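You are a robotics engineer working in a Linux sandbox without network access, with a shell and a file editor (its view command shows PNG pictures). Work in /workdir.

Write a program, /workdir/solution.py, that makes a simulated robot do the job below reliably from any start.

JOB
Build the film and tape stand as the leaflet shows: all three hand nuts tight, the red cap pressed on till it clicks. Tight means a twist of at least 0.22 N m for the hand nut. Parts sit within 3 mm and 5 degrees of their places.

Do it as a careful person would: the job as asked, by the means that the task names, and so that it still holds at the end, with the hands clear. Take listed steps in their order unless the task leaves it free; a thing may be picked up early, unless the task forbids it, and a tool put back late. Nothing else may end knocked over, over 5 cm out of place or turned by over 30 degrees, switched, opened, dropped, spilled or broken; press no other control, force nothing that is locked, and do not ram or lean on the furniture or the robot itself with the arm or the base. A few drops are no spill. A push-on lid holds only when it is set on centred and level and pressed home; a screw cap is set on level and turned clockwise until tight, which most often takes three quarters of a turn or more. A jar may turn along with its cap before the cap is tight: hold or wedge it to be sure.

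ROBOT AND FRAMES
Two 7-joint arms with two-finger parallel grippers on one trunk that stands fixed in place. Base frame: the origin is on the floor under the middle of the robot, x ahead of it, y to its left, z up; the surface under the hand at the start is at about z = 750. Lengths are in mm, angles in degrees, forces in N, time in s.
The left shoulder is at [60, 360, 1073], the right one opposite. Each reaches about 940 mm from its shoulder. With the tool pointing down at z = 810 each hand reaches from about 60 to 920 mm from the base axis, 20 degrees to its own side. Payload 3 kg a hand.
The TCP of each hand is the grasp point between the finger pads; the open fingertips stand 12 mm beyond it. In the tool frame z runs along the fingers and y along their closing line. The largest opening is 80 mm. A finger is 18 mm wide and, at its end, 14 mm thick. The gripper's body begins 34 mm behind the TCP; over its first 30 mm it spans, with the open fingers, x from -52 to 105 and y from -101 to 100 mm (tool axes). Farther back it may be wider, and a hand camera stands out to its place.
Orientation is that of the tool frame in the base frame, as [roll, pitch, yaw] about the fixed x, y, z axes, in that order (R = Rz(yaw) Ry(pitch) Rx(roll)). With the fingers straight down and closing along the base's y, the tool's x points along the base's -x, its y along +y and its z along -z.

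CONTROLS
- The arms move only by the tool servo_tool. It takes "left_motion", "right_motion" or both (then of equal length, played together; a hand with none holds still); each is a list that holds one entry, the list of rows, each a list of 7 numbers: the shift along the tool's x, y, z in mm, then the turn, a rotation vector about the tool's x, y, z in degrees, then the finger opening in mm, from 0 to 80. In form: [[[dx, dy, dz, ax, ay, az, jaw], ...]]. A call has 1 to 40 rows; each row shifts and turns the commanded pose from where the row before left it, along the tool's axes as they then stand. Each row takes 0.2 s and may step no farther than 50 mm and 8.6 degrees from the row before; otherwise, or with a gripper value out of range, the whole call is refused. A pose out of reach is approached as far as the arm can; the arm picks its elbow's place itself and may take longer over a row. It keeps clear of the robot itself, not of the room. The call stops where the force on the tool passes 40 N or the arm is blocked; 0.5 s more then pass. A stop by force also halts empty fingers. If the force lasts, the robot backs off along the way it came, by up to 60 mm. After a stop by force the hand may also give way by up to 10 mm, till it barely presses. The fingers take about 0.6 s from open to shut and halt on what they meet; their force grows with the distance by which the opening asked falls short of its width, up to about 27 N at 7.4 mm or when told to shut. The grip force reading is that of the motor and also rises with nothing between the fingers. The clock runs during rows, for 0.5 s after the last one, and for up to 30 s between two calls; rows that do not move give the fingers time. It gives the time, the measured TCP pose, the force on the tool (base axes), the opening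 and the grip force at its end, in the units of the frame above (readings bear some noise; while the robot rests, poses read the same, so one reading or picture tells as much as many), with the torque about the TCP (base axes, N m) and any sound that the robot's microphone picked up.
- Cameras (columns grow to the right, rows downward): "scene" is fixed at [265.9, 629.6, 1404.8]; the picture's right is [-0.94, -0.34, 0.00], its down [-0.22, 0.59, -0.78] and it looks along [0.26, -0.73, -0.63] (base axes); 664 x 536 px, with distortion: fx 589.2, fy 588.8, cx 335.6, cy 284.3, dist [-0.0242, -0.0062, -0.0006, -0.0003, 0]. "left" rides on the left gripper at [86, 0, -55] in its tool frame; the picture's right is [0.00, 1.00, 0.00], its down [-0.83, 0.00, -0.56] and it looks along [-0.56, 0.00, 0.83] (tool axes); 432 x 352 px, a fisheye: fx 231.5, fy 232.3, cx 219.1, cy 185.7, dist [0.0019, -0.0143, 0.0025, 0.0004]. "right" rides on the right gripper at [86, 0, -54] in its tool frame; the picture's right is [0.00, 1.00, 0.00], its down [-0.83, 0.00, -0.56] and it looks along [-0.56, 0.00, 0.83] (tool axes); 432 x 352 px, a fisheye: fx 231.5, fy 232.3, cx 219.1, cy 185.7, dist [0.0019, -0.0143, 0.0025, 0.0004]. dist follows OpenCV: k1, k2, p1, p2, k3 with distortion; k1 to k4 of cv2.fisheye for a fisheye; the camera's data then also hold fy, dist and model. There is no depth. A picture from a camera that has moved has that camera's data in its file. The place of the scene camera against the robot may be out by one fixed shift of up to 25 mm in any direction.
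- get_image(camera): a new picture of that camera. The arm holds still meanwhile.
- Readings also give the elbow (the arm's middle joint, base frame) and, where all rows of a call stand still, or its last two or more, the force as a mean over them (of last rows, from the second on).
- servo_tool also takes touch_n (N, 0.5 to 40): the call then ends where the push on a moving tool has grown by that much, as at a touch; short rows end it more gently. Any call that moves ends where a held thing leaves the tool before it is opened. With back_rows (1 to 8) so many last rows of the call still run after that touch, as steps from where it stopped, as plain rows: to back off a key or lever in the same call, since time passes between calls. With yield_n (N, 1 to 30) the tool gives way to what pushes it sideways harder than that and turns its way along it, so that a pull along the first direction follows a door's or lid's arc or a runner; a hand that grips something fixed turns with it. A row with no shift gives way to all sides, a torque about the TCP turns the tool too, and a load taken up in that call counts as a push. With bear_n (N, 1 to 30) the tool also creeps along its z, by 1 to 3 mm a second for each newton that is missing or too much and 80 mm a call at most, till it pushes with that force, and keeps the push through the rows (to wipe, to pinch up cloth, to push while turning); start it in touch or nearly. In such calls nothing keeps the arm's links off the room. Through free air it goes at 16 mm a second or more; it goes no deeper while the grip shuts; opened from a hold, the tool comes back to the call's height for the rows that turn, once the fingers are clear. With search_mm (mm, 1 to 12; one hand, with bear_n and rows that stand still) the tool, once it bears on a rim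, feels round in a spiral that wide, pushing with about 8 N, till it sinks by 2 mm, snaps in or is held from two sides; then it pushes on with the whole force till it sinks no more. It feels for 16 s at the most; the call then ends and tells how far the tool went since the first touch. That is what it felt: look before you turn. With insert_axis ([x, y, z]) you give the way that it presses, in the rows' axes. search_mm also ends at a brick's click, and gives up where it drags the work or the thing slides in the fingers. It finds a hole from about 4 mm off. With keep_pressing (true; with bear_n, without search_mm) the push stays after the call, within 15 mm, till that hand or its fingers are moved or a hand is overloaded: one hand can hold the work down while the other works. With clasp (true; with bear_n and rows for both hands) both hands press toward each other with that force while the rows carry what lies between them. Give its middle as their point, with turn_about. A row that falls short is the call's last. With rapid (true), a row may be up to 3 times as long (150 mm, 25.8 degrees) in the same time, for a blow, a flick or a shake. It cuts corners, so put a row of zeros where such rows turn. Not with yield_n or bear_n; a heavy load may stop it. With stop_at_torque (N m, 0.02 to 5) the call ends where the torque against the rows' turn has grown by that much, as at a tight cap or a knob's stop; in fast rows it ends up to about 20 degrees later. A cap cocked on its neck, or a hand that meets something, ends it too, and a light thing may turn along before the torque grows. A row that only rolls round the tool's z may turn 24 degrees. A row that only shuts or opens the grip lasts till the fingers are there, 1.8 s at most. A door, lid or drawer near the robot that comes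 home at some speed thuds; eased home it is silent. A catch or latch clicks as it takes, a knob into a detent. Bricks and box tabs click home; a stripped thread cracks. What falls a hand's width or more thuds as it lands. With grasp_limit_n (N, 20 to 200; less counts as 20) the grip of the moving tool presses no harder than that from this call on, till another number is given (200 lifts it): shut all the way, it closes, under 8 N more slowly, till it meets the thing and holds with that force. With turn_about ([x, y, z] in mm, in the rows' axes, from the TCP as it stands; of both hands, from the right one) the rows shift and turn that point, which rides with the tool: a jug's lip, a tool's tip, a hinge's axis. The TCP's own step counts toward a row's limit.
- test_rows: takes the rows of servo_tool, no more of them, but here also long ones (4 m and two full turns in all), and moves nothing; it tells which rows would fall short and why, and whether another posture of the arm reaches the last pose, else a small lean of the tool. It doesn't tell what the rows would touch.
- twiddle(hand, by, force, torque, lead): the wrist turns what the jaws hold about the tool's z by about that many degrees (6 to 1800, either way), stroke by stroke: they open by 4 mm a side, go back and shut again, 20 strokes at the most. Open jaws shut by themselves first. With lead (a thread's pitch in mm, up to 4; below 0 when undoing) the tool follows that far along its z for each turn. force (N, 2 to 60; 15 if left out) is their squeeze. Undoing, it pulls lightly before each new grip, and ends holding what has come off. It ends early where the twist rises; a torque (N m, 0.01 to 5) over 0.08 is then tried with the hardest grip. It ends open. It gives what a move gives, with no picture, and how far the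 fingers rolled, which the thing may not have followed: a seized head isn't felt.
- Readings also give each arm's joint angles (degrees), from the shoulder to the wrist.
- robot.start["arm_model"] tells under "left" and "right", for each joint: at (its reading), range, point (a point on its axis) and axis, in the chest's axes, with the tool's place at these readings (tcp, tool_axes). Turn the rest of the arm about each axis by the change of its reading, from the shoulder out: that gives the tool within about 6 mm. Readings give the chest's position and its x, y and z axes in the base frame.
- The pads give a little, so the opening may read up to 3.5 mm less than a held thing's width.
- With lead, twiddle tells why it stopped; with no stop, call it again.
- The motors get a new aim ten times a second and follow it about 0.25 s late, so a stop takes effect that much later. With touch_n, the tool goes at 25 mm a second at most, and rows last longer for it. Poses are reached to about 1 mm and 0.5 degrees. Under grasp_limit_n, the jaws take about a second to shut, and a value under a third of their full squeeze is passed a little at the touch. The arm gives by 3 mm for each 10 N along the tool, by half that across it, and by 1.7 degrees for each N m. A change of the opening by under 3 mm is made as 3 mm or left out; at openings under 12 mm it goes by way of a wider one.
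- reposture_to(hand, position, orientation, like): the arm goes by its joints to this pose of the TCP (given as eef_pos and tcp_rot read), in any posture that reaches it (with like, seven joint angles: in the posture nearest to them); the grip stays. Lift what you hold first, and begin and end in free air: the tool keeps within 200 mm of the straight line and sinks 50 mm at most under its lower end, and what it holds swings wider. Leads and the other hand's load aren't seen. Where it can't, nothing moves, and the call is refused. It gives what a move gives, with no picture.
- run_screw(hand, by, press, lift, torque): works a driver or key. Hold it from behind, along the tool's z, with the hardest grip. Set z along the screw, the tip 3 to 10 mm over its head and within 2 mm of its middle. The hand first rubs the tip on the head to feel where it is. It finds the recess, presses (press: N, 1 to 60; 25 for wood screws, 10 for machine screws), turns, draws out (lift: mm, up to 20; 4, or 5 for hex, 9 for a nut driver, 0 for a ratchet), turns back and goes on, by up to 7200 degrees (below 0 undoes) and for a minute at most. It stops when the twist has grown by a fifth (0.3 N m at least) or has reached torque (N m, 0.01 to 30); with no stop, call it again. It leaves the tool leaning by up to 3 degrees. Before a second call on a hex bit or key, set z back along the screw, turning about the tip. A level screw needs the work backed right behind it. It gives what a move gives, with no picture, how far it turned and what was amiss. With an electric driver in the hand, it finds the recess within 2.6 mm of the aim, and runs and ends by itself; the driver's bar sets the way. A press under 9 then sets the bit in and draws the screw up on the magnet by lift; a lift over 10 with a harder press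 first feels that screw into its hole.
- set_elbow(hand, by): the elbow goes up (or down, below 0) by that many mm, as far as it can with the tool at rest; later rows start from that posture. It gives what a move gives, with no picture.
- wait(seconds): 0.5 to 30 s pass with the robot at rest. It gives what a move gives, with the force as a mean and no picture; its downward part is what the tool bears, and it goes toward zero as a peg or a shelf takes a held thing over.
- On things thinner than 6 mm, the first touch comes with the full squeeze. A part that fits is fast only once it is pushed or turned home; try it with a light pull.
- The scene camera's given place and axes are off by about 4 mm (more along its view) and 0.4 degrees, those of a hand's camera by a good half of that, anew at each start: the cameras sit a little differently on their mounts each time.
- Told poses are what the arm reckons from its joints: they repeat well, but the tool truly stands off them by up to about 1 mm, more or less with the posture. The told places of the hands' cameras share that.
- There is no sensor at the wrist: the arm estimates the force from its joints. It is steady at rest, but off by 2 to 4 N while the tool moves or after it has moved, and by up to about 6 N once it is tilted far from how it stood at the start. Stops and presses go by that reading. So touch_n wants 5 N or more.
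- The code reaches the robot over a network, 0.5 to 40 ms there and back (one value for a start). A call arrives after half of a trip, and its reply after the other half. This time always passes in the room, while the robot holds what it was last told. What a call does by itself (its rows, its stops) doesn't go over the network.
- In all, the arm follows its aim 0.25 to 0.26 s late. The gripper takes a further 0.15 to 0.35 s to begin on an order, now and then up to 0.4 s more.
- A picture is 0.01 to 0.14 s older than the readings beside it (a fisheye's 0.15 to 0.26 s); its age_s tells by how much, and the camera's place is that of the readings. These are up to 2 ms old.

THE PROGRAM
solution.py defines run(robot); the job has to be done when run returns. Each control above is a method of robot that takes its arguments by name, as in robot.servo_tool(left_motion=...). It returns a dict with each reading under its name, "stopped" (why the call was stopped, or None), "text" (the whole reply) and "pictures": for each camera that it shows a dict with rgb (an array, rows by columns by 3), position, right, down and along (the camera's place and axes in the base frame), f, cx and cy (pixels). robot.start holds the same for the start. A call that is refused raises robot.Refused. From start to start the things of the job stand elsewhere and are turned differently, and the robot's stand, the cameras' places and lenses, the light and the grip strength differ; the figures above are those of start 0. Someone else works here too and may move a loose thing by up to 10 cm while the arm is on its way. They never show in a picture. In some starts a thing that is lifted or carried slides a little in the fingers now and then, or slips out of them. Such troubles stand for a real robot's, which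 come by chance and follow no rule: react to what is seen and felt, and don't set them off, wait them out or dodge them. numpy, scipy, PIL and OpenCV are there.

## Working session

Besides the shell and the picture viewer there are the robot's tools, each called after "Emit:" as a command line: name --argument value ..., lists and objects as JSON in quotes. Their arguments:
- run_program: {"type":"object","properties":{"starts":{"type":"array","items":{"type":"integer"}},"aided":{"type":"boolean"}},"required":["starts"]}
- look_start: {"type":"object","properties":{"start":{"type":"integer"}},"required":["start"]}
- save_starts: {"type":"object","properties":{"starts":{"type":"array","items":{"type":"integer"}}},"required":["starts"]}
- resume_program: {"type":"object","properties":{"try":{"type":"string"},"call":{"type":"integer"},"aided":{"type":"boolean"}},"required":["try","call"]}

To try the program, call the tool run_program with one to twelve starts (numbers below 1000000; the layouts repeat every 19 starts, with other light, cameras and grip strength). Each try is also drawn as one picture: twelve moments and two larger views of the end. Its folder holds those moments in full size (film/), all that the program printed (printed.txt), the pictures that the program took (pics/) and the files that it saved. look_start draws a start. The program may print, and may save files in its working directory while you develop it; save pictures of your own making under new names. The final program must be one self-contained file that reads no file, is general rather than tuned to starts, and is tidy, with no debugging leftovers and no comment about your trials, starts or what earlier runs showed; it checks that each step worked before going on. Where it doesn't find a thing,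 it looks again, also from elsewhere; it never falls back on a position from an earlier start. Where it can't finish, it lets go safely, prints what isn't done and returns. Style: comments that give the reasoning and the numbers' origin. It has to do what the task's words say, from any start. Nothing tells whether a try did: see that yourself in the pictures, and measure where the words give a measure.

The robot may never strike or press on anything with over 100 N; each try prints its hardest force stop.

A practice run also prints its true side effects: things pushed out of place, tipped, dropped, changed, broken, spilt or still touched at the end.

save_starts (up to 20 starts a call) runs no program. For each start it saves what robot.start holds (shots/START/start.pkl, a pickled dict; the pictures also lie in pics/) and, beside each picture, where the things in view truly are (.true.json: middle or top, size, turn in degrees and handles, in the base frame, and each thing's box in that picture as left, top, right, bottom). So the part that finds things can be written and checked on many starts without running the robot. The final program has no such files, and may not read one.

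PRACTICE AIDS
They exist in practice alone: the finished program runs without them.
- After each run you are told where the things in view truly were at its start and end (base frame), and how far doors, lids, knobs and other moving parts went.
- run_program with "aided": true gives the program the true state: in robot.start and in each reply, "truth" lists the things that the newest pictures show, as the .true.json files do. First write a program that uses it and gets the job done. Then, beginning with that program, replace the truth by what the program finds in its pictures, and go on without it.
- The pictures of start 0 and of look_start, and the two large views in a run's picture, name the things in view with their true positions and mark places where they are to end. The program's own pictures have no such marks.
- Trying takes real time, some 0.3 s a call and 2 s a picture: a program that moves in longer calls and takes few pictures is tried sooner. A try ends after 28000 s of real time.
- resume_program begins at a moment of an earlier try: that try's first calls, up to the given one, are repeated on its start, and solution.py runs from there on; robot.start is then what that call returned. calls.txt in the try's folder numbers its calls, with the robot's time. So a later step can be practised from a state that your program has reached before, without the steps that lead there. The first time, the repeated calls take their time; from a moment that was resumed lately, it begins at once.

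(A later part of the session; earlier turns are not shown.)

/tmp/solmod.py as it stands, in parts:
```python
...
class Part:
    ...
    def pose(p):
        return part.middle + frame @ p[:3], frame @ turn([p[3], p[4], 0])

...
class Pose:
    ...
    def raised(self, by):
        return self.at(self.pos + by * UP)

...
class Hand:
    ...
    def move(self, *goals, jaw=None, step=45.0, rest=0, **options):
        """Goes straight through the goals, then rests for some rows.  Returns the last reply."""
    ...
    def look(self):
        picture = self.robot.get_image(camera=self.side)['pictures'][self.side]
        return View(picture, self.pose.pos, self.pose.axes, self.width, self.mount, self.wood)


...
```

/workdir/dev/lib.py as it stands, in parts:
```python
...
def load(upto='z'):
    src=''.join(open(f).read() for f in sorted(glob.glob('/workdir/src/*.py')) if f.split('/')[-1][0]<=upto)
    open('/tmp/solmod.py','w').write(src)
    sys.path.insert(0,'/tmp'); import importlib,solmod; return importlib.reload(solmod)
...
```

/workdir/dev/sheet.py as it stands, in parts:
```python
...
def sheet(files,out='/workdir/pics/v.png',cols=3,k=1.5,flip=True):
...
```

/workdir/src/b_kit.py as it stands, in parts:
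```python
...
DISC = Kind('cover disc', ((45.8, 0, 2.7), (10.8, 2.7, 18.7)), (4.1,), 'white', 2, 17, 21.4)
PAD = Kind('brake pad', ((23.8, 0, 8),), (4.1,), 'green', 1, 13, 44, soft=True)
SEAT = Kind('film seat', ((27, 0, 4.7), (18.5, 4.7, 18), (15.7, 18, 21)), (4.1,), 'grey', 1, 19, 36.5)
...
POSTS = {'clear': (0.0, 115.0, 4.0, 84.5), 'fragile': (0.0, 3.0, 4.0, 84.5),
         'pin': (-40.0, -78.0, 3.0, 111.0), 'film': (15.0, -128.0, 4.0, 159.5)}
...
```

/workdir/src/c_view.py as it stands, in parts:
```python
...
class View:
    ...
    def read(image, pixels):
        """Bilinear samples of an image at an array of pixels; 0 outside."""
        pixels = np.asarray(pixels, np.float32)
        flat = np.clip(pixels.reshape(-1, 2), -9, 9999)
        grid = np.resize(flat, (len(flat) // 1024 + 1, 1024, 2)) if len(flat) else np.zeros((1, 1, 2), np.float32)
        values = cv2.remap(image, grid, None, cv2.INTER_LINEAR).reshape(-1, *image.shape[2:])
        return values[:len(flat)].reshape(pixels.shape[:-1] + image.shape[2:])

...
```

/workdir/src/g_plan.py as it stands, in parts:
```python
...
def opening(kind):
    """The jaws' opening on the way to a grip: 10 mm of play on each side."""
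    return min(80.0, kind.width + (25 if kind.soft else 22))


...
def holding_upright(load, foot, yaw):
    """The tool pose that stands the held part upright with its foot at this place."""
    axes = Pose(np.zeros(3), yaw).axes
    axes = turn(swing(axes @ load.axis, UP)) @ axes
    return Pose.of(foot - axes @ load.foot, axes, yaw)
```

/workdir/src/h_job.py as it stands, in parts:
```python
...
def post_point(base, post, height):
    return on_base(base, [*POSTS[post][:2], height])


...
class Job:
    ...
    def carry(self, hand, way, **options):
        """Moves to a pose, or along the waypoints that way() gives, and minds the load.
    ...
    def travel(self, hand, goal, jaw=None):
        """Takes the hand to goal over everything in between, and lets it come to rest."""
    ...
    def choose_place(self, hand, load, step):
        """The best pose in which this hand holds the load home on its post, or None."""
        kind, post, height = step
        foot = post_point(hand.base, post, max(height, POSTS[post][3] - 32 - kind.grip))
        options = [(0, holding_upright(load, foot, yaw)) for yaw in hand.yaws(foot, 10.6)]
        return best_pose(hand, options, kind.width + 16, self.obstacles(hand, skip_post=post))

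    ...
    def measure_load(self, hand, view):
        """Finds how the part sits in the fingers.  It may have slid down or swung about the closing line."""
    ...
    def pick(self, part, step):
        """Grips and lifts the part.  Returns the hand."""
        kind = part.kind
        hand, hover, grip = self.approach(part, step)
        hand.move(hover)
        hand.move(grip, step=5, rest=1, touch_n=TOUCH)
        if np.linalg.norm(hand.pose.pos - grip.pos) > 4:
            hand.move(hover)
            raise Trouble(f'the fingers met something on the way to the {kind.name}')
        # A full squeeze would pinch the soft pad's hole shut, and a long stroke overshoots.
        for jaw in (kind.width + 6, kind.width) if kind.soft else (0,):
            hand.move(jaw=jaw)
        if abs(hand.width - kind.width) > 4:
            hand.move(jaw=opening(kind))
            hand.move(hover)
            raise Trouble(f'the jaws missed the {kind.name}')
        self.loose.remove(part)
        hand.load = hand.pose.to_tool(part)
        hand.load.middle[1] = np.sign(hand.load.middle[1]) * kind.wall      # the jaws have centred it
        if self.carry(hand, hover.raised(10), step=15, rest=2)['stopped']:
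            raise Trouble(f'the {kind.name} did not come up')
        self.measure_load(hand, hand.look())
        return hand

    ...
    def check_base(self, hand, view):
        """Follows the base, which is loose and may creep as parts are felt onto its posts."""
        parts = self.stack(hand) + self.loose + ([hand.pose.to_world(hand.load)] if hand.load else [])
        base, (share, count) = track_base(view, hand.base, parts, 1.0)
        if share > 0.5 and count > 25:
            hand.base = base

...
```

```bash
cd /workdir && cat dev/debug_tail.py dev/build.py dev/lib.py dev/sheet.py; cat runs/016_start10/printed.txt | tail -n 70 | cut -c1-260
```

```text
# ======== DEV ONLY ========
import pickle as _pk, time as _tm, traceback as _tb, os as _os
np.set_printoptions(precision=1, suppress=True, linewidth=220)
_LOG=[];_S=[0];_T=[0,0];_N=[0]
def _f(p): return f'{p.kind.name} m={p.middle} ax={np.round(p.axis*57.3,1)[:2]} r={p.rating:.2f}'
_mv=Hand.move
def _move(self,*g,**o):
    r=_mv(self,*g,**o);_T[0]=r['time_s']
    if o.get('touch_n') or o.get('bear_n') or r['stopped'] or r.get('heard') or not g:
        print(f"    {self.side[0]} t={r['time_s']:.0f} c{_N[0]} {'touch' if o.get('touch_n') else 'search' if o.get('search_mm') else 'bear' if o.get('bear_n') else 'move' if g else 'jaw'} {self.pose.pos} y{self.pose.yaw:.0f} F{self.force} w{self.width} g{r[self.side+'_gripper_force']}",(r['stopped'] or '')[-60:],r.get('heard') or '')
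    return r
Hand.move=_move
_tw=Hand.twiddle
def _twid(self,**o):
    r=_tw(self,**o);print(f"    twiddle t={r['time_s']:.0f} c{_N[0]}",self.pose.pos,r.get('fingers rolled'),r.get('strokes'),r[self.side+'_wrist_torque'],r['stopped'],r.get('heard') or '');return r
Hand.twiddle=_twid
_lk=Hand.look
def _look(self):
    v=_lk(self);v.n=len(_LOG)
    _LOG.append(dict(side=self.side,pic=v.picture,pos=v.tcp,R=v.axes,jaw=self.width,mount=self.mount,wood=self.wood,base=self.base,call=_N[0],
        load=self.load and (self.load.kind.name,self.load.middle.copy(),self.load.axis.copy()),truth=getattr(self.robot,'last_truth',None)))
    return v
Hand.look=_look
def _wrap(name,show):
    f=getattr(Job,name)
    def g(self,*a,**k):
        r=f(self,*a,**k);show(self,r,*a);return r
    setattr(Job,name,g)
_wrap('begin',lambda j,r:print('BEGIN',[(h.base,h.mount.round(2)) for h in j.hands],j.sheet,len(j.loose),'c',_N[0]))
_wrap('survey',lambda j,r:print('SURVEY',[_f(p) for p in j.loose]))
_wrap('approach',lambda j,r,p,s:print(f'  grip v{len(_LOG)-1} {r[0].side} {_f(p)} tcp={r[2].pos} yaw={r[2].yaw:.0f} lean={r[2].lean[:2]} spare={r[0].spare_reach(r[2]):.0f}'))
_wrap('measure_load',lambda j,r,h,v:print(f'  load v{v.n} foot={h.load.foot} ax={np.round(h.load.axis*57.3,1)[:2]} r={judge([v],h.pose.to_world(h.load)).rating:.2f}'))
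_wrap('check_base',lambda j,r,h,v:print(f'  base v{v.n}',h.base.round(1)))
_mt=Job.mount
def _mount(self,step,*a):
    print(f'STEP {len(self.done)} {step[0].name} {step[1]} t={_T[0]:.0f} c{_N[0]} cpu={_tm.process_time():.0f} resume@{_S[0]}');_save(self);return _mt(self,step,*a)
Job.mount=_mount
def _save(j):
    if not _os.path.exists('overview.pkl'): _pk.dump([(v.picture,v.tcp,v.axes,80,np.zeros(6),v.wood) for v in j.overview],open('overview.pkl','wb'))
    _pk.dump(dict(h=[(h.mount,h.wood,h.base,h.jaw) for h in j.hands],act=j.hands.index(j.active),sheet=j.sheet,n=len(j.done),
        loose=[(p.kind.name,p.middle,p.axis) for p in j.loose]),open(f'state{_S[0]}.pkl','wb'))
def _restore(j,run,call):
    d=_pk.load(open(f'/workdir/runs/{run}/state{call}.pkl','rb'));K={k.name:k for k in KINDS};_N[0]=_S[0]=call
    for h,v in zip(j.hands,d['h']): h.mount,h.wood,h.base,h.jaw=v
    j.active=j.hands[d['act']];j.sheet=d['sheet'];j.done=list(STEPS[:d['n']]);j.loose=[Part(K[n],m,a) for n,m,a in d['loose']]
    j.overview=[View(*v) for v in _pk.load(open(f'/workdir/runs/{run}/overview.pkl','rb'))]
class _Rob:
    def __init__(s,r): s._r=r
    def __getattr__(s,n):
        a=getattr(s._r,n)
        if n in('servo_tool','get_image','twiddle','test_rows','wait','reposture_to','set_elbow'):
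            def f(**k):
                _N[0]+=1;r=a(**k)
                if n!='get_image': _S[0]=_N[0]
                if n=='get_image': s.last_truth=r.get('truth')
                return r
            return f
        return a
_run=run
def run(robot):
    try: _run(_Rob(robot))
    except Exception: _tb.print_exc(file=__import__('sys').stdout)
    finally: _pk.dump(_LOG,open('views.pkl','wb'));print('END t',_T[0],'calls',_N[0],'pics',len(_LOG),'cpu',round(_tm.process_time()))
import glob,sys
src=''.join(open(f).read() for f in sorted(glob.glob('/workdir/src/*.py')))
if 'final' not in sys.argv: src+=open('/workdir/dev/debug_tail.py').read()
for extra in sys.argv[1:]:
    if extra.endswith('.py'): src+=open(extra).read()
    if '@' in extra:
        run,call=extra.split('@');src+=f'\nJob.begin=lambda j:_restore(j,"{run}",{call})\n'
    if extra.startswith('n='): src+=f'\nSTEPS=STEPS[:{extra[2:]}]\n'
open('/workdir/solution.py','w').write(src);compile(src,'s','exec');print(src.count('\n'),'lines')
import glob,pickle,numpy as np,cv2,sys,types
def load(upto='z'):
    src=''.join(open(f).read() for f in sorted(glob.glob('/workdir/src/*.py')) if f.split('/')[-1][0]<=upto)
    open('/tmp/solmod.py','w').write(src)
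    sys.path.insert(0,'/tmp'); import importlib,solmod; return importlib.reload(solmod)
STARTS=[19,21,22,24,26,27,32,37]
def data(s): return pickle.load(open(f'/workdir/runs/013_start{s}/data.pkl','rb'))
def draw(view,pts=(),k=3,box=None,color=(0,255,0)):
    im=cv2.resize(view.picture['rgb'][...,::-1],None,fx=k,fy=k,interpolation=cv2.INTER_CUBIC)
    for u in pts:
        cv2.circle(im,(int((u[0]+.5)*k*16-8),int((u[1]+.5)*k*16-8)),16,color,-1,cv2.LINE_AA,4)
    if box is not None:
        c,h=box; im=cv2.getRectSubPix(im,(int(2*h*k),int(2*h*k)),(float((c[0]+.5)*k),float((c[1]+.5)*k)))
    return im
def prepared(S,s,cache={}):
    D=data(s);out={}
    for side in('left','right'):
        vs=[v for v in D['views'] if v['side']==side]
        for v in vs: v['V']=S.View(v['pic'],v['pos'],v['R'],v['jaw'],np.zeros(6),np.array([.15,.3,0]))
        cal=[v['V'] for v in vs if v['tag']=='cal']
        b0=S.rough_base(cal);b,m,q=S.calibrate(cal,b0);w=S.wood_tint(cal,b)
        for v in vs: v['V'].set_mount(m);v['V'].set_wood(w)
        out[side]=dict(b0=b0,b=b,m=m,q=q,w=w,nb=sum(S.rough_base([c]) is not None for c in cal))
    D['cal']=out;return D
import sys,glob,cv2,numpy as np,os
def sheet(files,out='/workdir/pics/v.png',cols=3,k=1.5,flip=True):
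    ims=[]
    for x in files:
        im=cv2.imread(x) if isinstance(x,str) else x
        if flip: im=im[::-1,::-1]
        im=cv2.resize(im,None,fx=k,fy=k,interpolation=cv2.INTER_CUBIC)
        if isinstance(x,str): cv2.putText(im,os.path.basename(x)[:-4],(5,18),0,0.55,(0,255,255),1)
        ims.append(im)
    h=max(i.shape[0] for i in ims);w=max(i.shape[1] for i in ims)
    ims=[np.pad(i,((0,h-i.shape[0]),(0,w-i.shape[1]),(0,0))) for i in ims]
    while len(ims)%cols: ims.append(ims[0]*0)
    cv2.imwrite(out,np.vstack([np.hstack(ims[i:i+cols]) for i in range(0,len(ims),cols)]))
BEGIN [(array([522. , -40.5, 766. ,  -0.1]), array([-0.1,  0.8, -0.3,  0.2, -0.1, -0. ])), (array([521.4, -41.6, 766. ,  -0. ]), array([ 0.4,  0.3,  2.4,  0.2, -0.2, -0.1]))] [756. -41.   0.  28.] 16 c 40
STEP 0 brake pad film t=60 c40 cpu=7 resume@39
  grip v19 right brake pad m=[ 762.  -411.2  757.6] ax=[10.   0.7] r=1.12 tcp=[ 763.6 -411.1  766.5] yaw=146 lean=[-0.7 10.1] spare=55
    r t=76 c44 touch [ 763.2 -410.4  768. ] y146 F[ 0.4 -0.4  2.5] w68.9 g0.2 ose now lies on the row's line, as far along as the tool got 
    r t=77 c45 jaw [ 763.2 -410.3  768. ] y146 F[ 0.4 -0.1  2.2] w49.9 g0.1  
    r t=79 c46 jaw [ 763.2 -410.3  768. ] y146 F[0.4 0.  2.3] w39.8 g13.0 ng left the tool; the commanded pose is now the measured one 
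    r t=80 c47 jaw [ 763.2 -410.3  768. ] y146 F[ 0.2 -0.2  2.6] w69.4 g0.0  
the jaws missed the brake pad
STEP 0 brake pad film t=81 c48 cpu=8 resume@48
  grip v20 right brake pad m=[ 762.  -411.9  757.9] ax=[9.6 0.4] r=1.12 tcp=[ 763.5 -411.8  766.7] yaw=146 lean=[-0.4  9.6] spare=57
    r t=86 c52 touch [ 763.6 -411.7  767.5] y146 F[ 0.2 -0.6  2.5] w69.4 g0.1  
    r t=87 c53 jaw [ 763.6 -411.8  766.5] y146 F[ 0.3 -1.   1.1] w50.4 g0.0  
    r t=88 c54 jaw [ 763.6 -411.7  766.7] y146 F[ 0.3 -1.   1.1] w44.2 g8.0  
    r t=88 c55 move [ 763.6 -411.9  771.6] y146 F[0.9 0.  0.9] w39.8 g12.3 ng left the tool; the commanded pose is now the measured one 
    r t=89 c56 jaw [ 763.6 -411.9  771.6] y146 F[0.5 0.3 0.5] w44.7 g1.4  
  load v21 foot=[ 1.2  0.8 18.1] ax=[1.2 0.2] r=1.05
  load v22 foot=[ 0.4  1.  18.5] ax=[1.7 0.2] r=1.08
  load v23 foot=[-0.5  1.1 18.8] ax=[2.3 0.2] r=1.05
  base v23 [521.  -41.3 766.    0.1]
    r t=98 c63 touch [ 536.6 -168.   930.1] y151 F[0.8 0.3 2.4] w45.5 g6.1 ose now lies on the row's line, as far along as the tool got 
    r t=106 c64 search [ 536.6 -168.4  928. ] y151 F[1.8 1.8 0.4] w45.8 g6.7 d from two sides; the commanded pose is now the measured one 
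    r t=107 c65 touch [ 536.7 -168.3  928.1] y151 F[1.3 1.5 1.1] w44.2 g2.9 ose now lies on the row's line, as far along as the tool got 
    r t=108 c66 search [ 536.8 -168.3  927.7] y151 F[1.2 1.3 0.4] w45.0 g5.0 ng left the tool; the commanded pose is now the measured one 
    r t=109 c67 move [ 536.  -168.6  954.2] y151 F[ 1.4  0.5 -0.1] w43.9 g2.1 ng left the tool; the commanded pose is now the measured one 
  load v24 foot=[-9.3  1.1 16.2] ax=[25.6  0.2] r=0.70
  base v24 [520.7 -41.2 766.    0.3]
    r t=115 c71 touch [ 538.2 -168.7  928.4] y151 F[-0.1  1.7  0.3] w44.2 g2.8 ose now lies on the row's line, as far along as the tool got 
    r t=115 c72 search [ 538.4 -168.6  928.6] y151 F[0.1 1.7 0.6] w44.2 g3.2 ng left the tool; the commanded pose is now the measured one 
  load v25 foot=[-11.3   1.6  14.7] ax=[34.   0.2] r=0.64
  base v25 [521.2 -41.4 766.    0.2]
    r t=122 c77 touch [ 537.6 -168.   919.4] y151 F[0.3 1.7 0.1] w43.9 g2.4 ose now lies on the row's line, as far along as the tool got 
    r t=135 c78 search [ 552.6 -176.   897.5] y151 F[-3.2  1.6  9.4] w43.9 g2.8  
    r t=136 c79 touch [ 553.  -176.3  898. ] y151 F[-7.8  0.6 10.1] w43.9 g2.2 ose now lies on the row's line, as far along as the tool got 
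    r t=153 c80 search [ 552.4 -177.4  897.9] y150 F[-2.3  1.4  7.9] w42.9 g0.1  
the brake pad is not in the fingers
STEP 0 brake pad film t=156 c83 cpu=10 resume@82
    r t=162 c84 move [ 631.8 -160.2 1011.6] y0 F[0.  0.6 2. ] w80.1 g0.1  thud
SURVEY ['red tape roll m=[645.5 204.7 779.2] ax=[-0.  -0.3] r=1.19', 'tape hub m=[476.8 209.8 781.5] ax=[-0.2 -0. ] r=1.06', 'cover disc m=[ 511.8 -285.9  765.5] ax=[0.2 0.5] r=1.13', 'tape hub m=[528.8 354.8 781.5] ax=[0.1 0.3] r=1.09', 'cover disc m=[ 513.  
no brake pad is in sight
END t 175.9 calls 96 pics 33 cpu 15
```

```bash
cd /workdir && sed -n 40,85p runs/016_start10/calls.txt | cut -c1-330; ls runs/016_start10 runs/016_start10/pics | head -80
```

```text
40 60.5 s get_image
41 72.7 s servo_tool
42 72.7 s get_image
43 74.0 s servo_tool
44 76.2 s servo_tool
45 77.3 s servo_tool
46 78.8 s servo_tool
47 79.7 s servo_tool
48 80.6 s servo_tool
49 82.4 s servo_tool
50 82.4 s get_image
51 83.5 s servo_tool
52 85.7 s servo_tool
53 86.8 s servo_tool
54 87.8 s servo_tool
55 88.3 s servo_tool
56 89.2 s servo_tool
57 89.2 s get_image
58 90.8 s servo_tool
59 90.9 s get_image
60 94.5 s servo_tool
61 94.6 s get_image
62 95.8 s servo_tool
63 98.2 s servo_tool
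64 106.3 s servo_tool
65 107.4 s servo_tool
66 108.2 s servo_tool
67 109.4 s servo_tool
68 110.5 s servo_tool
69 110.5 s get_image
70 112.2 s servo_tool
71 114.7 s servo_tool
72 115.4 s servo_tool
73 116.8 s servo_tool
74 117.9 s servo_tool
75 117.9 s get_image
76 119.2 s servo_tool
77 122.1 s servo_tool
78 134.6 s servo_tool
79 135.8 s servo_tool
80 152.7 s servo_tool
81 154.7 s servo_tool
82 155.8 s servo_tool
83 155.8 s get_image
84 161.8 s servo_tool
85 161.9 s get_image
runs/016_start10:
calls.txt
film
film.png
overview.pkl
pics
printed.txt
solution.py
state39.pkl
state48.pkl
state82.pkl
views.pkl

runs/016_start10/pics:
000_left.json
000_left.png
000_right.json
000_right.png
000_scene.json
000_scene.png
003_left.json
003_left.png
006_left.json
006_left.png
008_left.json
008_left.png
011_left.json
011_left.png
013_left.json
013_left.png
016_left.json
016_left.png
018_left.json
018_left.png
021_left.json
021_left.png
023_left.json
023_left.png
025_left.json
025_left.png
029_right.json
029_right.png
032_right.json
032_right.png
034_right.json
034_right.png
037_right.json
037_right.png
039_right.json
039_right.png
042_right.json
042_right.png
044_right.json
044_right.png
047_right.json
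047_right.png
049_right.json
049_right.png
052_right.json
052_right.png
061_right.json
061_right.png
069_right.json
069_right.png
072_right.json
072_right.png
074_right.json
074_right.png
084_right.json
084_right.png
091_right.json
091_right.png
102_right.json
102_right.png
105_right.json
105_right.png
107_right.json
107_right.png
109_right.json
109_right.png
```

```bash
cd /workdir && cat > /tmp/v1.py <<'E'
import sys,pickle,cv2,numpy as np
sys.path.insert(0,'/workdir/dev')
from sheet import sheet
run=sys.argv[1];L=pickle.load(open(f'/workdir/runs/{run}/views.pkl','rb'))
idx=[int(x) for x in sys.argv[2].split(',')]
crop=len(sys.argv)>3
ims=[]
for i in idx:
    im=L[i]['pic']['rgb'][...,::-1].copy()
    if crop: im=im[110:330,110:330].copy()
    k=float(sys.argv[3]) if crop else 1.2
    im=cv2.resize(im,None,fx=k,fy=k,interpolation=cv2.INTER_CUBIC)[::-1,::-1].copy()
    cv2.putText(im,f'v{i}',(5,18),0,0.6,(0,255,255),2);ims.append(im)
sheet(ims,cols=3,k=1,flip=False)
E
cp /tmp/v1.py dev/show.py; python3 dev/show.py 016_start10 19,20,21,23,24,25 2.2
```

```text
(no output)
```

View /workdir/pics/v.png

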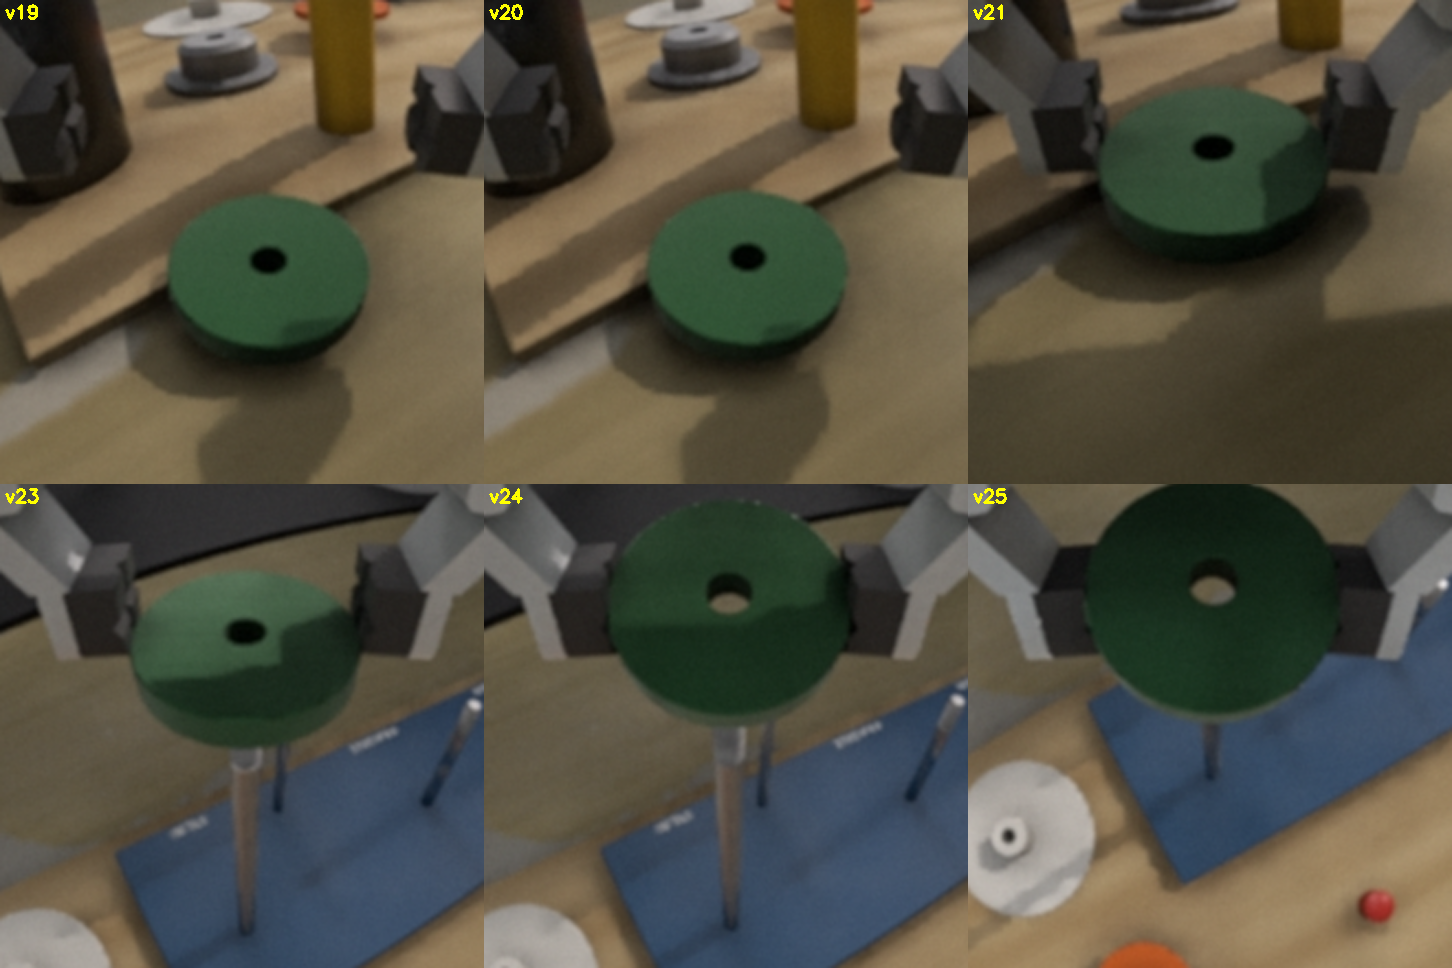

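```bash
cd /workdir && for r in 006 007 008 009 010 011 012; do echo == $r; wc -l runs/${r}_start9/printed.txt; done; cat runs/006_start9/printed.txt | cut -c1-220 | head -50; cat runs/007_start9/printed.txt | cut -c1-220 | head -50
```

```text
== 006
29 runs/006_start9/printed.txt
== 007
30 runs/007_start9/printed.txt
== 008
67 runs/008_start9/printed.txt
== 009
62 runs/009_start9/printed.txt
== 010
21 runs/010_start9/printed.txt
== 011
18 runs/011_start9/printed.txt
== 012
30 runs/012_start9/printed.txt
go [523.1, 26.2, 949.3] [179.9, 0.0, -179.9] None 3.1 [0.0, 0.7, 0.2]
still [522.6, 26.5, 949.8] [-180.0, 0.0, -180.0] None 3.8 [-0.7, -0.2, 0.5]
wait [522.7, 26.5, 949.8] [-180.0, 0.0, -180.0] None 5.3 [-0.4, 0.1, 0.5]
corr [523.2, 25.4, 950.0] [-180.0, 0.0, -180.0] None 6.1 [-0.4, -0.1, 0.5]
corr [523.1, 25.5, 950.0] [-180.0, 0.0, -180.0] None 6.8 [-0.4, 0.0, 0.6]
corr [522.5, 26.4, 950.0] [-180.0, 0.0, -180.0] None 7.5 [-0.3, -0.3, 0.5]
corr [523.4, 26.9, 950.0] [-180.0, 0.0, -180.0] None 8.3 [-0.3, -0.2, 0.5]
x+.2 [523.3, 26.9, 949.9] [-180.0, 0.0, -180.0] None 9.0 [-0.4, -0.5, 0.4]
x+.2 [523.3, 26.9, 950.0] [-180.0, 0.0, -180.0] None 9.7 [-0.5, -0.5, 0.4]
x+.2 [522.3, 26.4, 949.9] [-180.0, 0.0, -180.0] None 10.4 [-0.2, -0.6, 0.5]
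x+.2 [522.4, 26.4, 950.0] [-180.0, 0.0, -180.0] None 11.2 [-0.4, -0.5, 0.4]
x-.4 [522.4, 26.4, 949.9] [-180.0, 0.0, -180.0] None 11.9 [-0.2, -0.5, 0.4]
x-.4 [523.6, 26.3, 950.1] [-180.0, 0.0, -180.0] None 12.6 [-0.5, -0.7, 0.4]
go [479.2, 200.4, 1000.1] [-179.8, 0.1, 179.9] None 14.2 [-0.1, -0.7, 0.0]
still [479.4, 199.9, 1000.0] [180.0, 0.0, 180.0] None 14.9 [-0.3, -0.1, -0.3]
wait [479.4, 199.9, 1000.0] [180.0, 0.0, 180.0] None 16.4 [-0.1, -0.2, -0.2]
corr [480.6, 200.3, 1000.0] [180.0, 0.0, 180.0] None 17.1 [-0.5, -0.1, -0.4]
corr [479.7, 199.7, 999.8] [180.0, 0.0, 180.0] None 17.9 [-0.1, -0.1, -0.7]
corr [480.4, 200.4, 1000.1] [180.0, 0.0, 180.0] None 18.6 [-0.2, 0.0, -0.6]
corr [479.6, 199.6, 1000.0] [180.0, 0.0, 180.0] None 19.3 [0.0, 0.3, -0.6]
x+.2 [479.6, 199.7, 1000.1] [180.0, 0.0, 180.0] None 20.1 [0.0, 0.3, -0.7]
x+.2 [479.6, 199.7, 1000.0] [180.0, 0.0, 180.0] None 20.8 [-0.1, 0.1, -0.7]
x+.2 [479.6, 199.7, 1000.0] [180.0, 0.0, 180.0] None 21.5 [-0.3, 0.1, -0.6]
x+.2 [479.6, 199.7, 1000.0] [180.0, 0.0, 180.0] None 22.3 [-0.2, 0.3, -0.5]
x-.4 [479.6, 199.7, 1000.0] [180.0, 0.0, 180.0] None 23.0 [0.0, 0.0, -0.6]
x-.4 [479.6, 199.7, 1000.0] [180.0, 0.0, 180.0] None 23.7 [-0.1, 0.2, -0.8]
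{'stopped': None, 'text': 'left hand would fall short: row 1 (row 1: the arm is stretched; short by 84.0 mm and 0.0 degrees; no clear posture reaches the last pose from here)', 'left hand would fall short': 'row 1 (row 1
{'stopped': None, 'text': 'every row is in reach', 'every row is in reach': '', 'truth': [{'name': 'tape hub', 'centre': [523.0, 150.0, 782.0], 'size': [92.0, 92.0, 53.0], 'yaw': -90.0, 'tilt': 0, 'foot_top_z': [756.0, 8
look [500.3, 80.1, 1101.2] [179.1, 55.9, 88.9] None 28.2 [1.8, -3.3, -0.7]
down     t=5.5 [716.8, -316.9, 816.6] [-175.5, 1.2, 179.4] F [0.6, -2.7, 2.9] T [0.17, -0.01, 0.1] w 80.0 0.1 stopped in row 5 (right hand): the force on the tool passed its limit at 47 N (the readings are from after the
shut     t=7.0 [717.5, -315.0, 817.5] [-176.3, 1.2, 179.6] F [0.0, -1.8, 3.6] T [0.01, -0.1, 0.14] w 0.0 16.2  {'stops so far': '2, the hardest at 73 N'}
up       t=8.7 [709.3, -315.4, 979.0] [179.7, -0.2, -179.9] F [1.8, -0.6, 1.8] T [-0.13, -0.11, 0.03] w 0.0 16.8  {'stops so far': '2, the hardest at 73 N'}
over     t=13.4 [537.8, -215.9, 943.2] [-179.9, 0.0, -180.0] F [0.4, -2.5, 2.1] T [0.51, -0.08, 0.12] w 0.0 16.6  {'stops so far': '2, the hardest at 73 N'}
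enter    t=15.2 [538.0, -216.0, 937.8] [-179.9, 0.0, -180.0] F [1.7, -3.0, 1.8] T [0.53, 0.22, 0.08] w 0.0 16.8 stopped in row 6 (right hand): the force on the tool changed by as much as was asked; the commanded pose now
search   t=32.3 [533.0, -209.2, 937.5] [-179.9, 0.2, 177.5] F [1.0, -6.6, 7.0] T [0.21, -0.26, 0.03] w 0.0 16.9  {'the right tool went since the first touch': [-4.7, 6.9, 0.0], 'stops so far': '2, the hardest at 73 N'}
seat     t=33.3 [532.8, -208.8, 937.5] [-179.9, 0.1, 177.7] F [1.9, -3.9, 3.2] T [0.4, -0.23, 0.08] w 0.0 16.9 stopped in row 2 (right hand): the force on the tool changed by as much as was asked; the commanded pose now 
open     t=34.9 [532.4, -207.7, 937.5] [180.0, 0.1, 177.7] F [1.6, -3.2, 1.9] T [0.39, -0.3, 0.06] w 9.9 0.0  {'stops so far': '2, the hardest at 73 N'}
away     t=35.8 [531.7, -207.8, 979.1] [179.6, 0.0, -180.0] F [2.2, -2.0, 0.0] T [0.22, 0.19, 0.1] w 9.9 0.1  {'stops so far': '2, the hardest at 73 N'}
   truth brake pad [710.0, -315.0, 760.0] 0 -90.0 [756.0, 764.0]
down     t=42.1 [523.7, 149.8, 805.4] [-180.0, 0.0, 180.0] F [-0.8, -0.5, 0.6] T [0.0, -0.03, 0.15] w 80.0 0.0  {'stops so far': '2, the hardest at 73 N'}
shut     t=43.7 [523.7, 149.8, 805.4] [-180.0, 0.0, 180.0] F [-0.8, -0.7, 0.3] T [0.02, -0.03, 0.16] w 21.6 21.1  {'stops so far': '2, the hardest at 73 N'}
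up       t=45.2 [522.8, 150.3, 979.2] [-180.0, -0.1, 180.0] F [-0.4, -0.3, -1.5] T [0.01, -0.17, 0.0] w 21.6 20.8  {'stops so far': '2, the hardest at 73 N'}
over     t=48.4 [522.3, 25.7, 904.0] [-180.0, 0.0, 180.0] F [-0.5, 0.4, -0.4] T [-0.02, -0.01, 0.08] w 21.6 21.2  {'stops so far': '2, the hardest at 73 N'}
enter    t=50.4 [523.4, 25.8, 892.0] [-180.0, 0.0, 180.0] F [0.0, -0.6, 1.0] T [0.01, 0.01, 0.09] w 21.6 21.5  {'stops so far': '2, the hardest at 73 N'}
seat     t=51.7 [523.2, 25.5, 881.4] [-179.9, 0.1, 180.0] F [1.7, -1.7, -0.4] T [0.01, -0.12, 0.18] w 21.6 21.3 stopped in row 4 (left hand): the force on the tool changed by as much as was asked; the commanded pose now 
open     t=53.3 [522.7, 26.4, 881.2] [-179.9, 0.1, 180.0] F [0.1, -0.6, 0.2] T [0.1, -0.12, 0.16] w 31.7 0.1  {'stops so far': '2, the hardest at 73 N'}
away     t=54.4 [523.0, 26.4, 980.6] [180.0, -0.4, -180.0] F [-1.1, -1.0, 0.6] T [0.06, -0.2, 0.01] w 31.7 0.1  {'stops so far': '2, the hardest at 73 N'}
   truth tape hub [522.0, 26.0, 859.0] 0 -90.0 [832.0, 886.0]
   truth tape hub [489.0, 328.0, 782.0] 0 45.0 [756.0, 809.0]
down     t=61.2 [489.8, 327.8, 806.7] [179.9, 0.1, 179.9] F [-0.5, -0.6, 0.1] T [0.09, -0.04, -0.02] w 80.0 0.0  {'stops so far': '2, the hardest at 73 N'}
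shut     t=62.7 [489.7, 327.9, 806.7] [179.9, 0.1, -179.7] F [-0.1, -0.6, 0.1] T [0.06, 0.0, 0.01] w 21.6 20.9  {'stops so far': '2, the hardest at 73 N'}
up       t=64.5 [488.3, 327.8, 979.8] [179.9, 0.1, 179.8] F [-0.1, 0.2, -0.5] T [-0.04, -0.07, 0.09] w 21.6 20.8  {'stops so far': '2, the hardest at 73 N'}
over     t=69.4 [522.2, -86.1, 905.5] [179.8, 0.3, -179.9] F [0.3, -0.2, -0.7] T [0.01, 0.0, 0.02] w 21.6 21.2  {'stops so far': '2, the hardest at 73 N'}
enter    t=71.4 [522.3, -86.3, 892.6] [-179.9, -0.2, 179.6] F [0.8, -1.1, 0.6] T [0.07, 0.04, 0.06] w 21.6 20.8  {'stops so far': '2, the hardest at 73 N'}
seat     t=75.5 [522.9, -86.6, 817.1] [179.9, 0.1, 179.9] F [1.5, -3.1, 0.6] T [0.11, 0.08, 0.16] w 21.6 20.8 stopped in row 18 (left hand): the force on the tool changed by as much as was asked; the commanded pose now l
open     t=77.1 [522.2, -85.8, 817.1] [179.9, 0.1, 179.9] F [0.2, -0.8, 0.2] T [0.14, 0.09, 0.16] w 31.7 0.0  {'stops so far': '2, the hardest at 73 N'}
away     t=78.6 [522.5, -86.5, 980.1] [179.9, 0.1, -180.0] F [0.0, -0.7, -0.8] T [-0.01, 0.09, 0.05] w 31.7 0.0  {'stops so far': '2, the hardest at 73 N'}
   truth tape hub [523.0, 25.0, 792.0] 0 -94.0 [766.0, 819.0]
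   truth tape hub [523.0, -87.0, 792.0] 0 44.0 [766.0, 819.0]
```

```bash
cd /workdir && grep -n -i -B12 "truth brake" runs/008_start9/printed.txt | cut -c1-200 | head -40; cat runs/009_start9/printed.txt | cut -c1-190 | head -36; cat runs/010_start9/printed.txt | cut -c1-190; cat dev/mot.py | head -60
```

```text
3-up       t=9.6 [709.8, -314.0, 979.8] [-179.9, -0.1, -120.1] F [2.6, -1.3, -0.6] T [0.2, 0.17, 0.16] w 37.6 18.0  
4-over     t=13.5 [538.3, -217.0, 943.2] [179.9, -0.1, 179.8] F [1.9, -0.8, 0.5] T [0.07, -0.01, 0.06] w 37.6 18.4  
5-lower    t=14.7 [538.0, -217.0, 938.0] [179.9, -0.1, 179.8] F [2.3, -2.9, 1.7] T [0.36, 0.09, 0.03] w 37.6 18.2 row 3 (right hand): the force on the tool changed by as muc 
6-search   t=23.5 [536.5, -217.9, 936.5] [-179.8, -0.3, 179.5] F [1.9, -1.5, 1.6] T [0.09, 0.11, -0.03] w 37.0 21.0 row 3 (right hand): it sank and bears again, or is held fro {'the right tool went si
7-lower    t=24.5 [536.5, -217.9, 936.4] [-179.8, -0.3, 179.5] F [2.0, -1.2, 3.3] T [0.05, 0.16, 0.01] w 37.0 20.8 row 2 (right hand): the force on the tool changed by as muc 
8-search   t=30.1 [537.2, -217.9, 936.2] [-179.6, -0.5, 179.4] F [1.4, -1.2, 1.9] T [0.15, 0.11, 0.12] w 36.8 20.8 row 3 (right hand): it sank and bears again, or is held fro {'the right tool went sin
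9-lower    t=31.1 [537.3, -218.0, 936.2] [-179.6, -0.4, 179.4] F [1.9, -1.2, 2.6] T [0.19, 0.18, 0.11] w 37.0 21.4 row 2 (right hand): the force on the tool changed by as muc 
10-search   t=38.5 [537.1, -218.3, 936.0] [-179.9, -0.2, 179.2] F [2.0, -1.5, 1.8] T [0.19, 0.03, 0.08] w 37.0 21.3 row 3 (right hand): it sank and bears again, or is held fro {'the right tool went si
11-lower    t=39.5 [537.1, -218.1, 935.8] [-179.9, -0.2, 179.2] F [1.6, -1.8, 1.3] T [0.17, -0.06, 0.02] w 37.0 20.9 row 3 (right hand): the force on the tool changed by as muc 
12-search   t=44.9 [537.1, -217.8, 935.9] [-179.6, -0.3, 179.0] F [1.5, -3.2, 2.8] T [0.19, 0.0, 0.02] w 36.8 21.2 row 3 (right hand): it sank and bears again, or is held fro {'the right tool went sin
13-open     t=46.5 [537.0, -217.9, 935.8] [-179.6, -0.3, 179.0] F [2.2, -2.8, 1.0] T [0.19, -0.01, 0.02] w 46.7 0.0  
14-away     t=47.4 [536.8, -218.3, 979.9] [-179.9, 0.2, 179.9] F [1.3, -1.1, -1.2] T [0.16, -0.06, 0.04] w 46.7 0.0  
15:   truth brake pad [537.0, -218.0, 770.0] 0 -147.0 [766.0, 774.0]
down     t=206.8 [519.0, -334.5, 831.9] [173.8, 2.6, -179.9] F [1.5, -3.0, 0.8] T [0.01, -0.03, 0.13] w 49.9 0.1 row 5 (right hand): the force on the tool passed its limit  
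shut     t=208.6 [518.7, -336.0, 832.7] [175.5, 2.2, 179.9] F [1.2, -1.1, 0.3] T [0.0, 0.11, 0.25] w 0.0 16.7  
up       t=209.9 [513.3, -334.9, 979.6] [-179.9, 0.0, 180.0] F [-0.2, -2.0, -0.3] T [0.21, -0.11, 0.14] w 0.0 16.2  
over     t=215.7 [521.6, 25.8, 872.1] [179.8, 0.0, 90.0] F [0.6, -1.3, 1.8] T [0.1, -0.16, 0.02] w 0.0 16.2  
lower    t=217.2 [522.7, 25.5, 863.1] [-179.9, -0.4, 90.0] F [1.3, -2.2, 1.6] T [0.12, -0.02, -0.04] w 0.0 16.5 row 5 (right hand): the force on the tool changed by as muc 
search   t=234.3 [520.4, 28.4, 863.1] [179.9, -0.1, 89.5] F [0.5, -2.8, 8.5] T [0.2, -0.09, 0.16] w 0.0 16.3  {'the right tool went since the first touch': [-2.4, 2.8, 0.0]}
lower    t=235.4 [520.5, 28.0, 863.2] [180.0, 0.0, 89.0] F [1.6, -1.8, 2.5] T [0.14, -0.07, 0.1] w 0.0 16.1 row 3 (right hand): the force on the tool changed by as muc 
search   t=252.5 [519.7, 31.0, 863.3] [179.9, -0.3, 85.5] F [2.8, 1.9, 7.1] T [-0.05, 0.05, 0.07] w 0.0 16.8  {'the right tool went since the first touch': [-1.1, 3.1, 0.0]}
lower    t=253.5 [518.5, 30.5, 863.3] [179.9, -0.2, 85.9] F [0.8, 0.0, 1.4] T [0.28, 0.08, 0.1] w 0.0 16.0 row 2 (right hand): the force on the tool changed by as muc 
search   t=267.7 [509.5, 26.1, 863.0] [179.7, 0.0, 81.6] F [6.0, -10.0, 9.4] T [0.12, -0.21, 0.07] w 0.0 16.9  {'the right tool went since the first touch': [-8.9, -4.2, -0.1]}
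lower    t=268.6 [509.4, 26.1, 863.0] [179.9, 0.0, 81.9] F [2.5, -2.1, 1.7] T [0.17, 0.09, 0.16] w 0.0 16.4 row 2 (right hand): the force on the tool changed by as muc 
search   t=277.8 [498.2, 28.3, 829.4] [176.7, 0.1, 80.6] F [-0.1, -2.7, 1.7] T [0.3, -0.16, 0.18] w 0.0 16.8 row 3 (right hand): it sank and bears again, or is held fro {'the right tool went
open     t=279.4 [495.3, 29.3, 830.0] [176.4, 0.1, 80.7] F [-7.0, -1.8, 2.5] T [0.31, -0.31, 0.16] w 8.0 0.0  
away     t=280.7 [498.5, 28.4, 989.5] [-179.7, -0.3, 89.9] F [0.9, 0.2, -2.0] T [0.03, -0.02, -0.01] w 9.9 0.1  
   truth cover disc [513.0, -335.0, 765.0] 0 -90.0 [756.0, 775.0]
   truth cover disc [513.0, -459.0, 765.0] 0 -90.0 [756.0, 775.0]
down     t=288.1 [512.7, -459.4, 772.7] [-179.9, 0.3, -180.0] F [1.4, -2.5, 1.2] T [0.17, 0.05, 0.08] w 49.9 0.0  
shut     t=289.7 [512.4, -458.9, 772.6] [-179.9, 0.3, -180.0] F [1.1, -2.2, 0.8] T [0.13, 0.04, -0.05] w 21.4 21.0  
up       t=291.4 [513.7, -458.7, 990.7] [-180.0, -0.1, 180.0] F [2.6, -1.6, -0.3] T [0.13, -0.01, -0.01] w 21.4 21.4  
over     t=296.4 [523.1, -86.7, 872.0] [-179.9, 0.5, 90.1] F [1.1, -3.5, 1.8] T [0.36, 0.07, 0.09] w 21.4 21.7  
lower    t=298.6 [523.2, -86.4, 848.2] [179.9, -0.2, 90.1] F [1.3, -1.7, 2.4] T [0.04, -0.16, 0.26] w 21.4 21.0 row 8 (right hand): the force on the tool changed by as muc 
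search   t=302.1 [523.4, -87.0, 834.9] [179.9, -0.3, 90.0] F [0.9, 0.0, 0.9] T [0.08, 0.04, 0.22] w 21.4 20.9 row 3 (right hand): it sank and bears again, or is held fro {'the right tool wen
lower    t=302.9 [523.4, -86.9, 834.9] [179.9, -0.3, 90.1] F [0.2, -0.5, 4.0] T [0.07, 0.07, 0.22] w 21.4 20.7  
open     t=304.4 [523.4, -87.3, 834.0] [179.9, -0.3, 90.0] F [0.6, -0.6, 0.3] T [0.1, 0.08, 0.17] w 31.5 0.2  
away     t=305.8 [523.4, -85.7, 989.4] [179.9, 0.1, 90.1] F [0.7, -3.2, 1.3] T [0.38, -0.23, 0.17] w 31.5 0.0  
   truth cover disc [513.0, -335.0, 765.0] 0 -90.0 [756.0, 775.0]
   truth cover disc [524.0, -87.0, 828.0] 0 -180.0 [819.0, 838.0]
down     t=313.1 [713.3, -389.8, 852.2] [180.0, 0.1, -179.8] F [1.9, -3.1, 1.7] T [0.31, -0.18, 0.2] w 50.6 0.0  
shut     t=314.9 [713.3, -389.9, 852.1] [180.0, 0.1, -179.8] F [1.9, -3.2, 1.6] T [0.3, -0.16, 0.2] w 21.4 21.2  
up       t=316.7 [713.8, -390.2, 1051.0] [-180.0, 0.1, 179.7] F [2.4, -1.5, 0.5] T [0.04, -0.05, 0.14] w 21.4 20.9  
over     t=320.9 [482.8, -167.6, 978.8] [-179.8, 0.2, -179.9] F [0.9, -1.5, 0.4] T [0.08, -0.01, 0.08] w 21.4 20.6  
lower    t=327.4 [483.7, -167.7, 862.9] [179.7, 0.0, 180.0] F [4.0, -0.3, 3.0] T [0.3, -0.02, 0.2] w 21.4 21.2  
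open     t=329.4 [483.8, -167.7, 862.7] [179.7, -0.1, 180.0] F [1.3, -2.4, 2.5] T [0.32, -0.04, 0.21] w 31.5 0.1  
away     t=331.0 [483.1, -166.8, 1050.0] [-180.0, -0.2, -180.0] F [1.4, -2.1, 0.6] T [0.1, -0.02, 0.0] w 31.5 0.1  
   truth film guide [484.0, -167.0, 816.0] 0 -90.0 [766.0, 866.0]
down     t=338.0 [703.2, -93.0, 787.4] [-180.0, 0.2, 179.9] F [2.1, -1.9, 0.9] T [0.14, 0.01, 0.17] w 50.6 0.0  
press10  t=437.2 [484.0, -167.2, 883.8] [-180.0, 0.2, 180.0] F [-0.2, -2.1, 9.2] T [0.12, 0.01, 0.18] w 17.1 20.6  
press18  t=438.7 [483.9, -167.3, 882.6] [-180.0, 0.3, 179.9] F [-0.1, -2.0, 17.3] T [0.11, 0.07, 0.16] w 17.0 21.2  
press26  t=440.2 [484.3, -167.2, 878.0] [-180.0, 0.3, -180.0] F [-2.7, -3.4, 25.5] T [0.04, 0.14, 0.1] w 17.3 21.5  {'heard': 'snap'}
open     t=442.0 [484.3, -167.3, 878.0] [-179.9, 0.3, -179.9] F [3.0, -1.6, 2.2] T [0.09, 0.17, 0.11] w 30.1 0.1  
   truth pin cap [484.0, -167.0, 875.0] 0 -104.0 [866.0, 883.0]
down     t=451.3 [722.4, -143.2, 768.1] [180.0, 0.0, 180.0] F [2.5, -0.3, 2.1] T [-0.09, 0.11, 0.05] w 50.1 0.1  
shut     t=452.7 [722.4, -143.2, 768.1] [180.0, 0.0, 180.0] F [2.5, -0.4, 1.9] T [-0.08, 0.11, 0.05] w 19.5 21.5  
up       t=454.4 [721.2, -141.4, 980.6] [180.0, 0.0, 180.0] F [1.0, -2.1, -0.1] T [0.14, -0.04, 0.15] w 19.5 21.3  
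over     t=459.1 [537.9, -217.1, 943.9] [180.0, 0.0, 180.0] F [1.7, -1.3, 1.1] T [0.08, 0.02, 0.0] w 19.5 20.8  
lower    t=461.5 [538.5, -217.7, 909.8] [180.0, 0.0, 180.0] F [0.2, -1.8, 2.2] T [0.13, -0.11, 0.3] w 19.5 21.1  
open     t=462.9 [538.5, -217.7, 909.8] [180.0, 0.0, 180.0] F [0.1, -1.9, 2.5] T [0.12, -0.1, 0.3] w 29.4 0.1  
away     t=463.9 [538.4, -217.3, 980.1] [-179.9, 0.3, 180.0] F [0.5, -1.6, 0.1] T [0.17, -0.09, 0.08] w 29.4 0.0  
   truth brass spacer [538.0, -217.0, 905.0] 0 -94.0 [898.0, 912.0]
down     t=470.3 [694.2, 7.2, 771.8] [-179.8, 0.0, 179.9] F [-0.3, -1.7, 2.9] T [0.25, -0.23, 0.35] w 56.5 0.1  
shut     t=472.2 [694.2, 7.2, 771.8] [-179.8, 0.0, 179.9] F [-0.2, -1.7, 2.8] T [0.24, -0.23, 0.35] w 31.0 21.4  
up       t=473.9 [693.9, 6.2, 979.5] [180.0, 0.1, 180.0] F [0.9, -0.8, 0.7] T [-0.04, -0.01, 0.05] w 31.0 21.1  
touch    t=478.9 [537.9, -217.2, 935.4] [180.0, 0.2, 180.0] F [0.7, -2.5, 1.6] T [0.24, 0.08, 0.28] w 31.0 20.9 row 7 (right hand): the force on the tool changed by as muc 
search   t=483.7 [537.9, -217.2, 935.3] [179.9, 0.3, 179.5] F [0.3, -1.7, 3.6] T [0.22, 0.02, 0.24] w 31.0 20.8 row 3 (right hand): it sank and bears again, or is held fro {'the right tool w
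   truth hand nut [637.0, 34.0, 764.0] 0 61.0 [756.0, 773.0]
   truth hand nut [538.0, -217.0, 928.0] 0 67.0 [919.0, 936.0]
   truth hand nut [623.0, -230.0, 764.0] 0 19.0 [756.0, 773.0]
import numpy as np
from scipy.spatial.transform import Rotation as Rot
DOWN=np.diag([-1.,1.,-1.])
def Rz(a): return Rot.from_euler('z',a,degrees=True).as_matrix()
def Ry(a): return Rot.from_euler('y',a,degrees=True).as_matrix()
def Rx(a): return Rot.from_euler('x',a,degrees=True).as_matrix()
class Arm:
    def __init__(s,robot,side,state):
        s.r=robot;s.side=side;s.st=state;s.jaw=80.
    @property
    def pos(s): return np.array(s.st['last'][s.side+'_eef_pos'],float)
    @property
    def R(s): return Rot.from_euler('xyz',s.st['last'][s.side+'_tcp_rot'],degrees=True).as_matrix()
    def rows(s,pos,R,jaw,step=40,astep=8,p0=None,R0=None):
        p0=s.pos if p0 is None else p0;R0=s.R if R0 is None else R0
        d=np.asarray(pos,float)-p0; rv=Rot.from_matrix(R0.T@R).as_rotvec()
        n=max(1,int(np.ceil(max(np.linalg.norm(d)/step,np.degrees(np.linalg.norm(rv))/astep))))
        out=[]
        for i in range(n):
            Ri=R0@Rot.from_rotvec(rv*i/n).as_matrix()
            out.append([*(Ri.T@d/n),*np.degrees(rv/n),jaw])
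        return [[float(v) for v in r] for r in out]
    def send(s,rows,**kw):
        r=s.r.servo_tool(**{s.side+'_motion':[rows]},**kw); s.st['last']=r; return r
    def go(s,pos,R=None,jaw=None,step=40,hold=0,**kw):
        if R is None:R=s.R
        if jaw is not None:s.jaw=jaw
        rows=s.rows(pos,R,s.jaw,step)+[[0,0,0,0,0,0,s.jaw]]*hold
        for i in range(0,len(rows),40): r=s.send(rows[i:i+40],**kw)
        return r
```

```bash
cd /workdir && python3 - <<'E'
import re
p='src/b_kit.py';s=open(p).read()
s=s.replace("'green', 1, 13, 44, soft=True)","'green', 1, 13, 38, soft=True)")
open(p,'w').write(s)
p='src/h_job.py';s=open(p).read()
s=s.replace("""        # A full squeeze would pinch the soft pad's hole shut, and a long stroke overshoots.
        for jaw in (kind.width + 6, kind.width) if kind.soft else (0,):
            hand.move(jaw=jaw)
""","""        hand.move(jaw=0)
""")
open(p,'w').write(s)
p='src/g_plan.py';s=open(p).read()
s=s.replace("(25 if kind.soft else 22)","(31 if kind.soft else 22)")
open(p,'w').write(s)
E
cat > /tmp/x1.py <<'E'
def put_on(self,hand,step):
    kind,post,height=step
    top=POSTS[post][3]
    yaw=self.choose_place(hand,hand.load,step).pose.yaw
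    self.travel(hand, holding_upright(hand.load, post_point(hand.base, post, top + 16), yaw))
    view = hand.look()
    self.measure_load(hand, view)
    self.check_base(hand, view)
    self.carry(hand, holding_upright(hand.load, post_point(hand.base, post, top + 5), yaw), step=8, rest=1)
    hand.look()
    hand.move(hand.aim.raised(-25),step=2,touch_n=8)
    hand.look()
    r=hand.move(rest=3,bear_n=8,search_mm=4);print(r['text'][:100],r.get('the right tool went since the first touch'))
    hand.look()
    r=hand.move(rest=6,bear_n=15)
    hand.look()
    hand.move(jaw=44,rest=3);hand.look()
    hand.move(jaw=47,rest=3);hand.look()
    hand.move(jaw=55,rest=3);hand.look()
Job.put_on=put_on
E
python3 dev/build.py 016_start10@39 /tmp/x1.py n=1
```

```text
1459 lines
```

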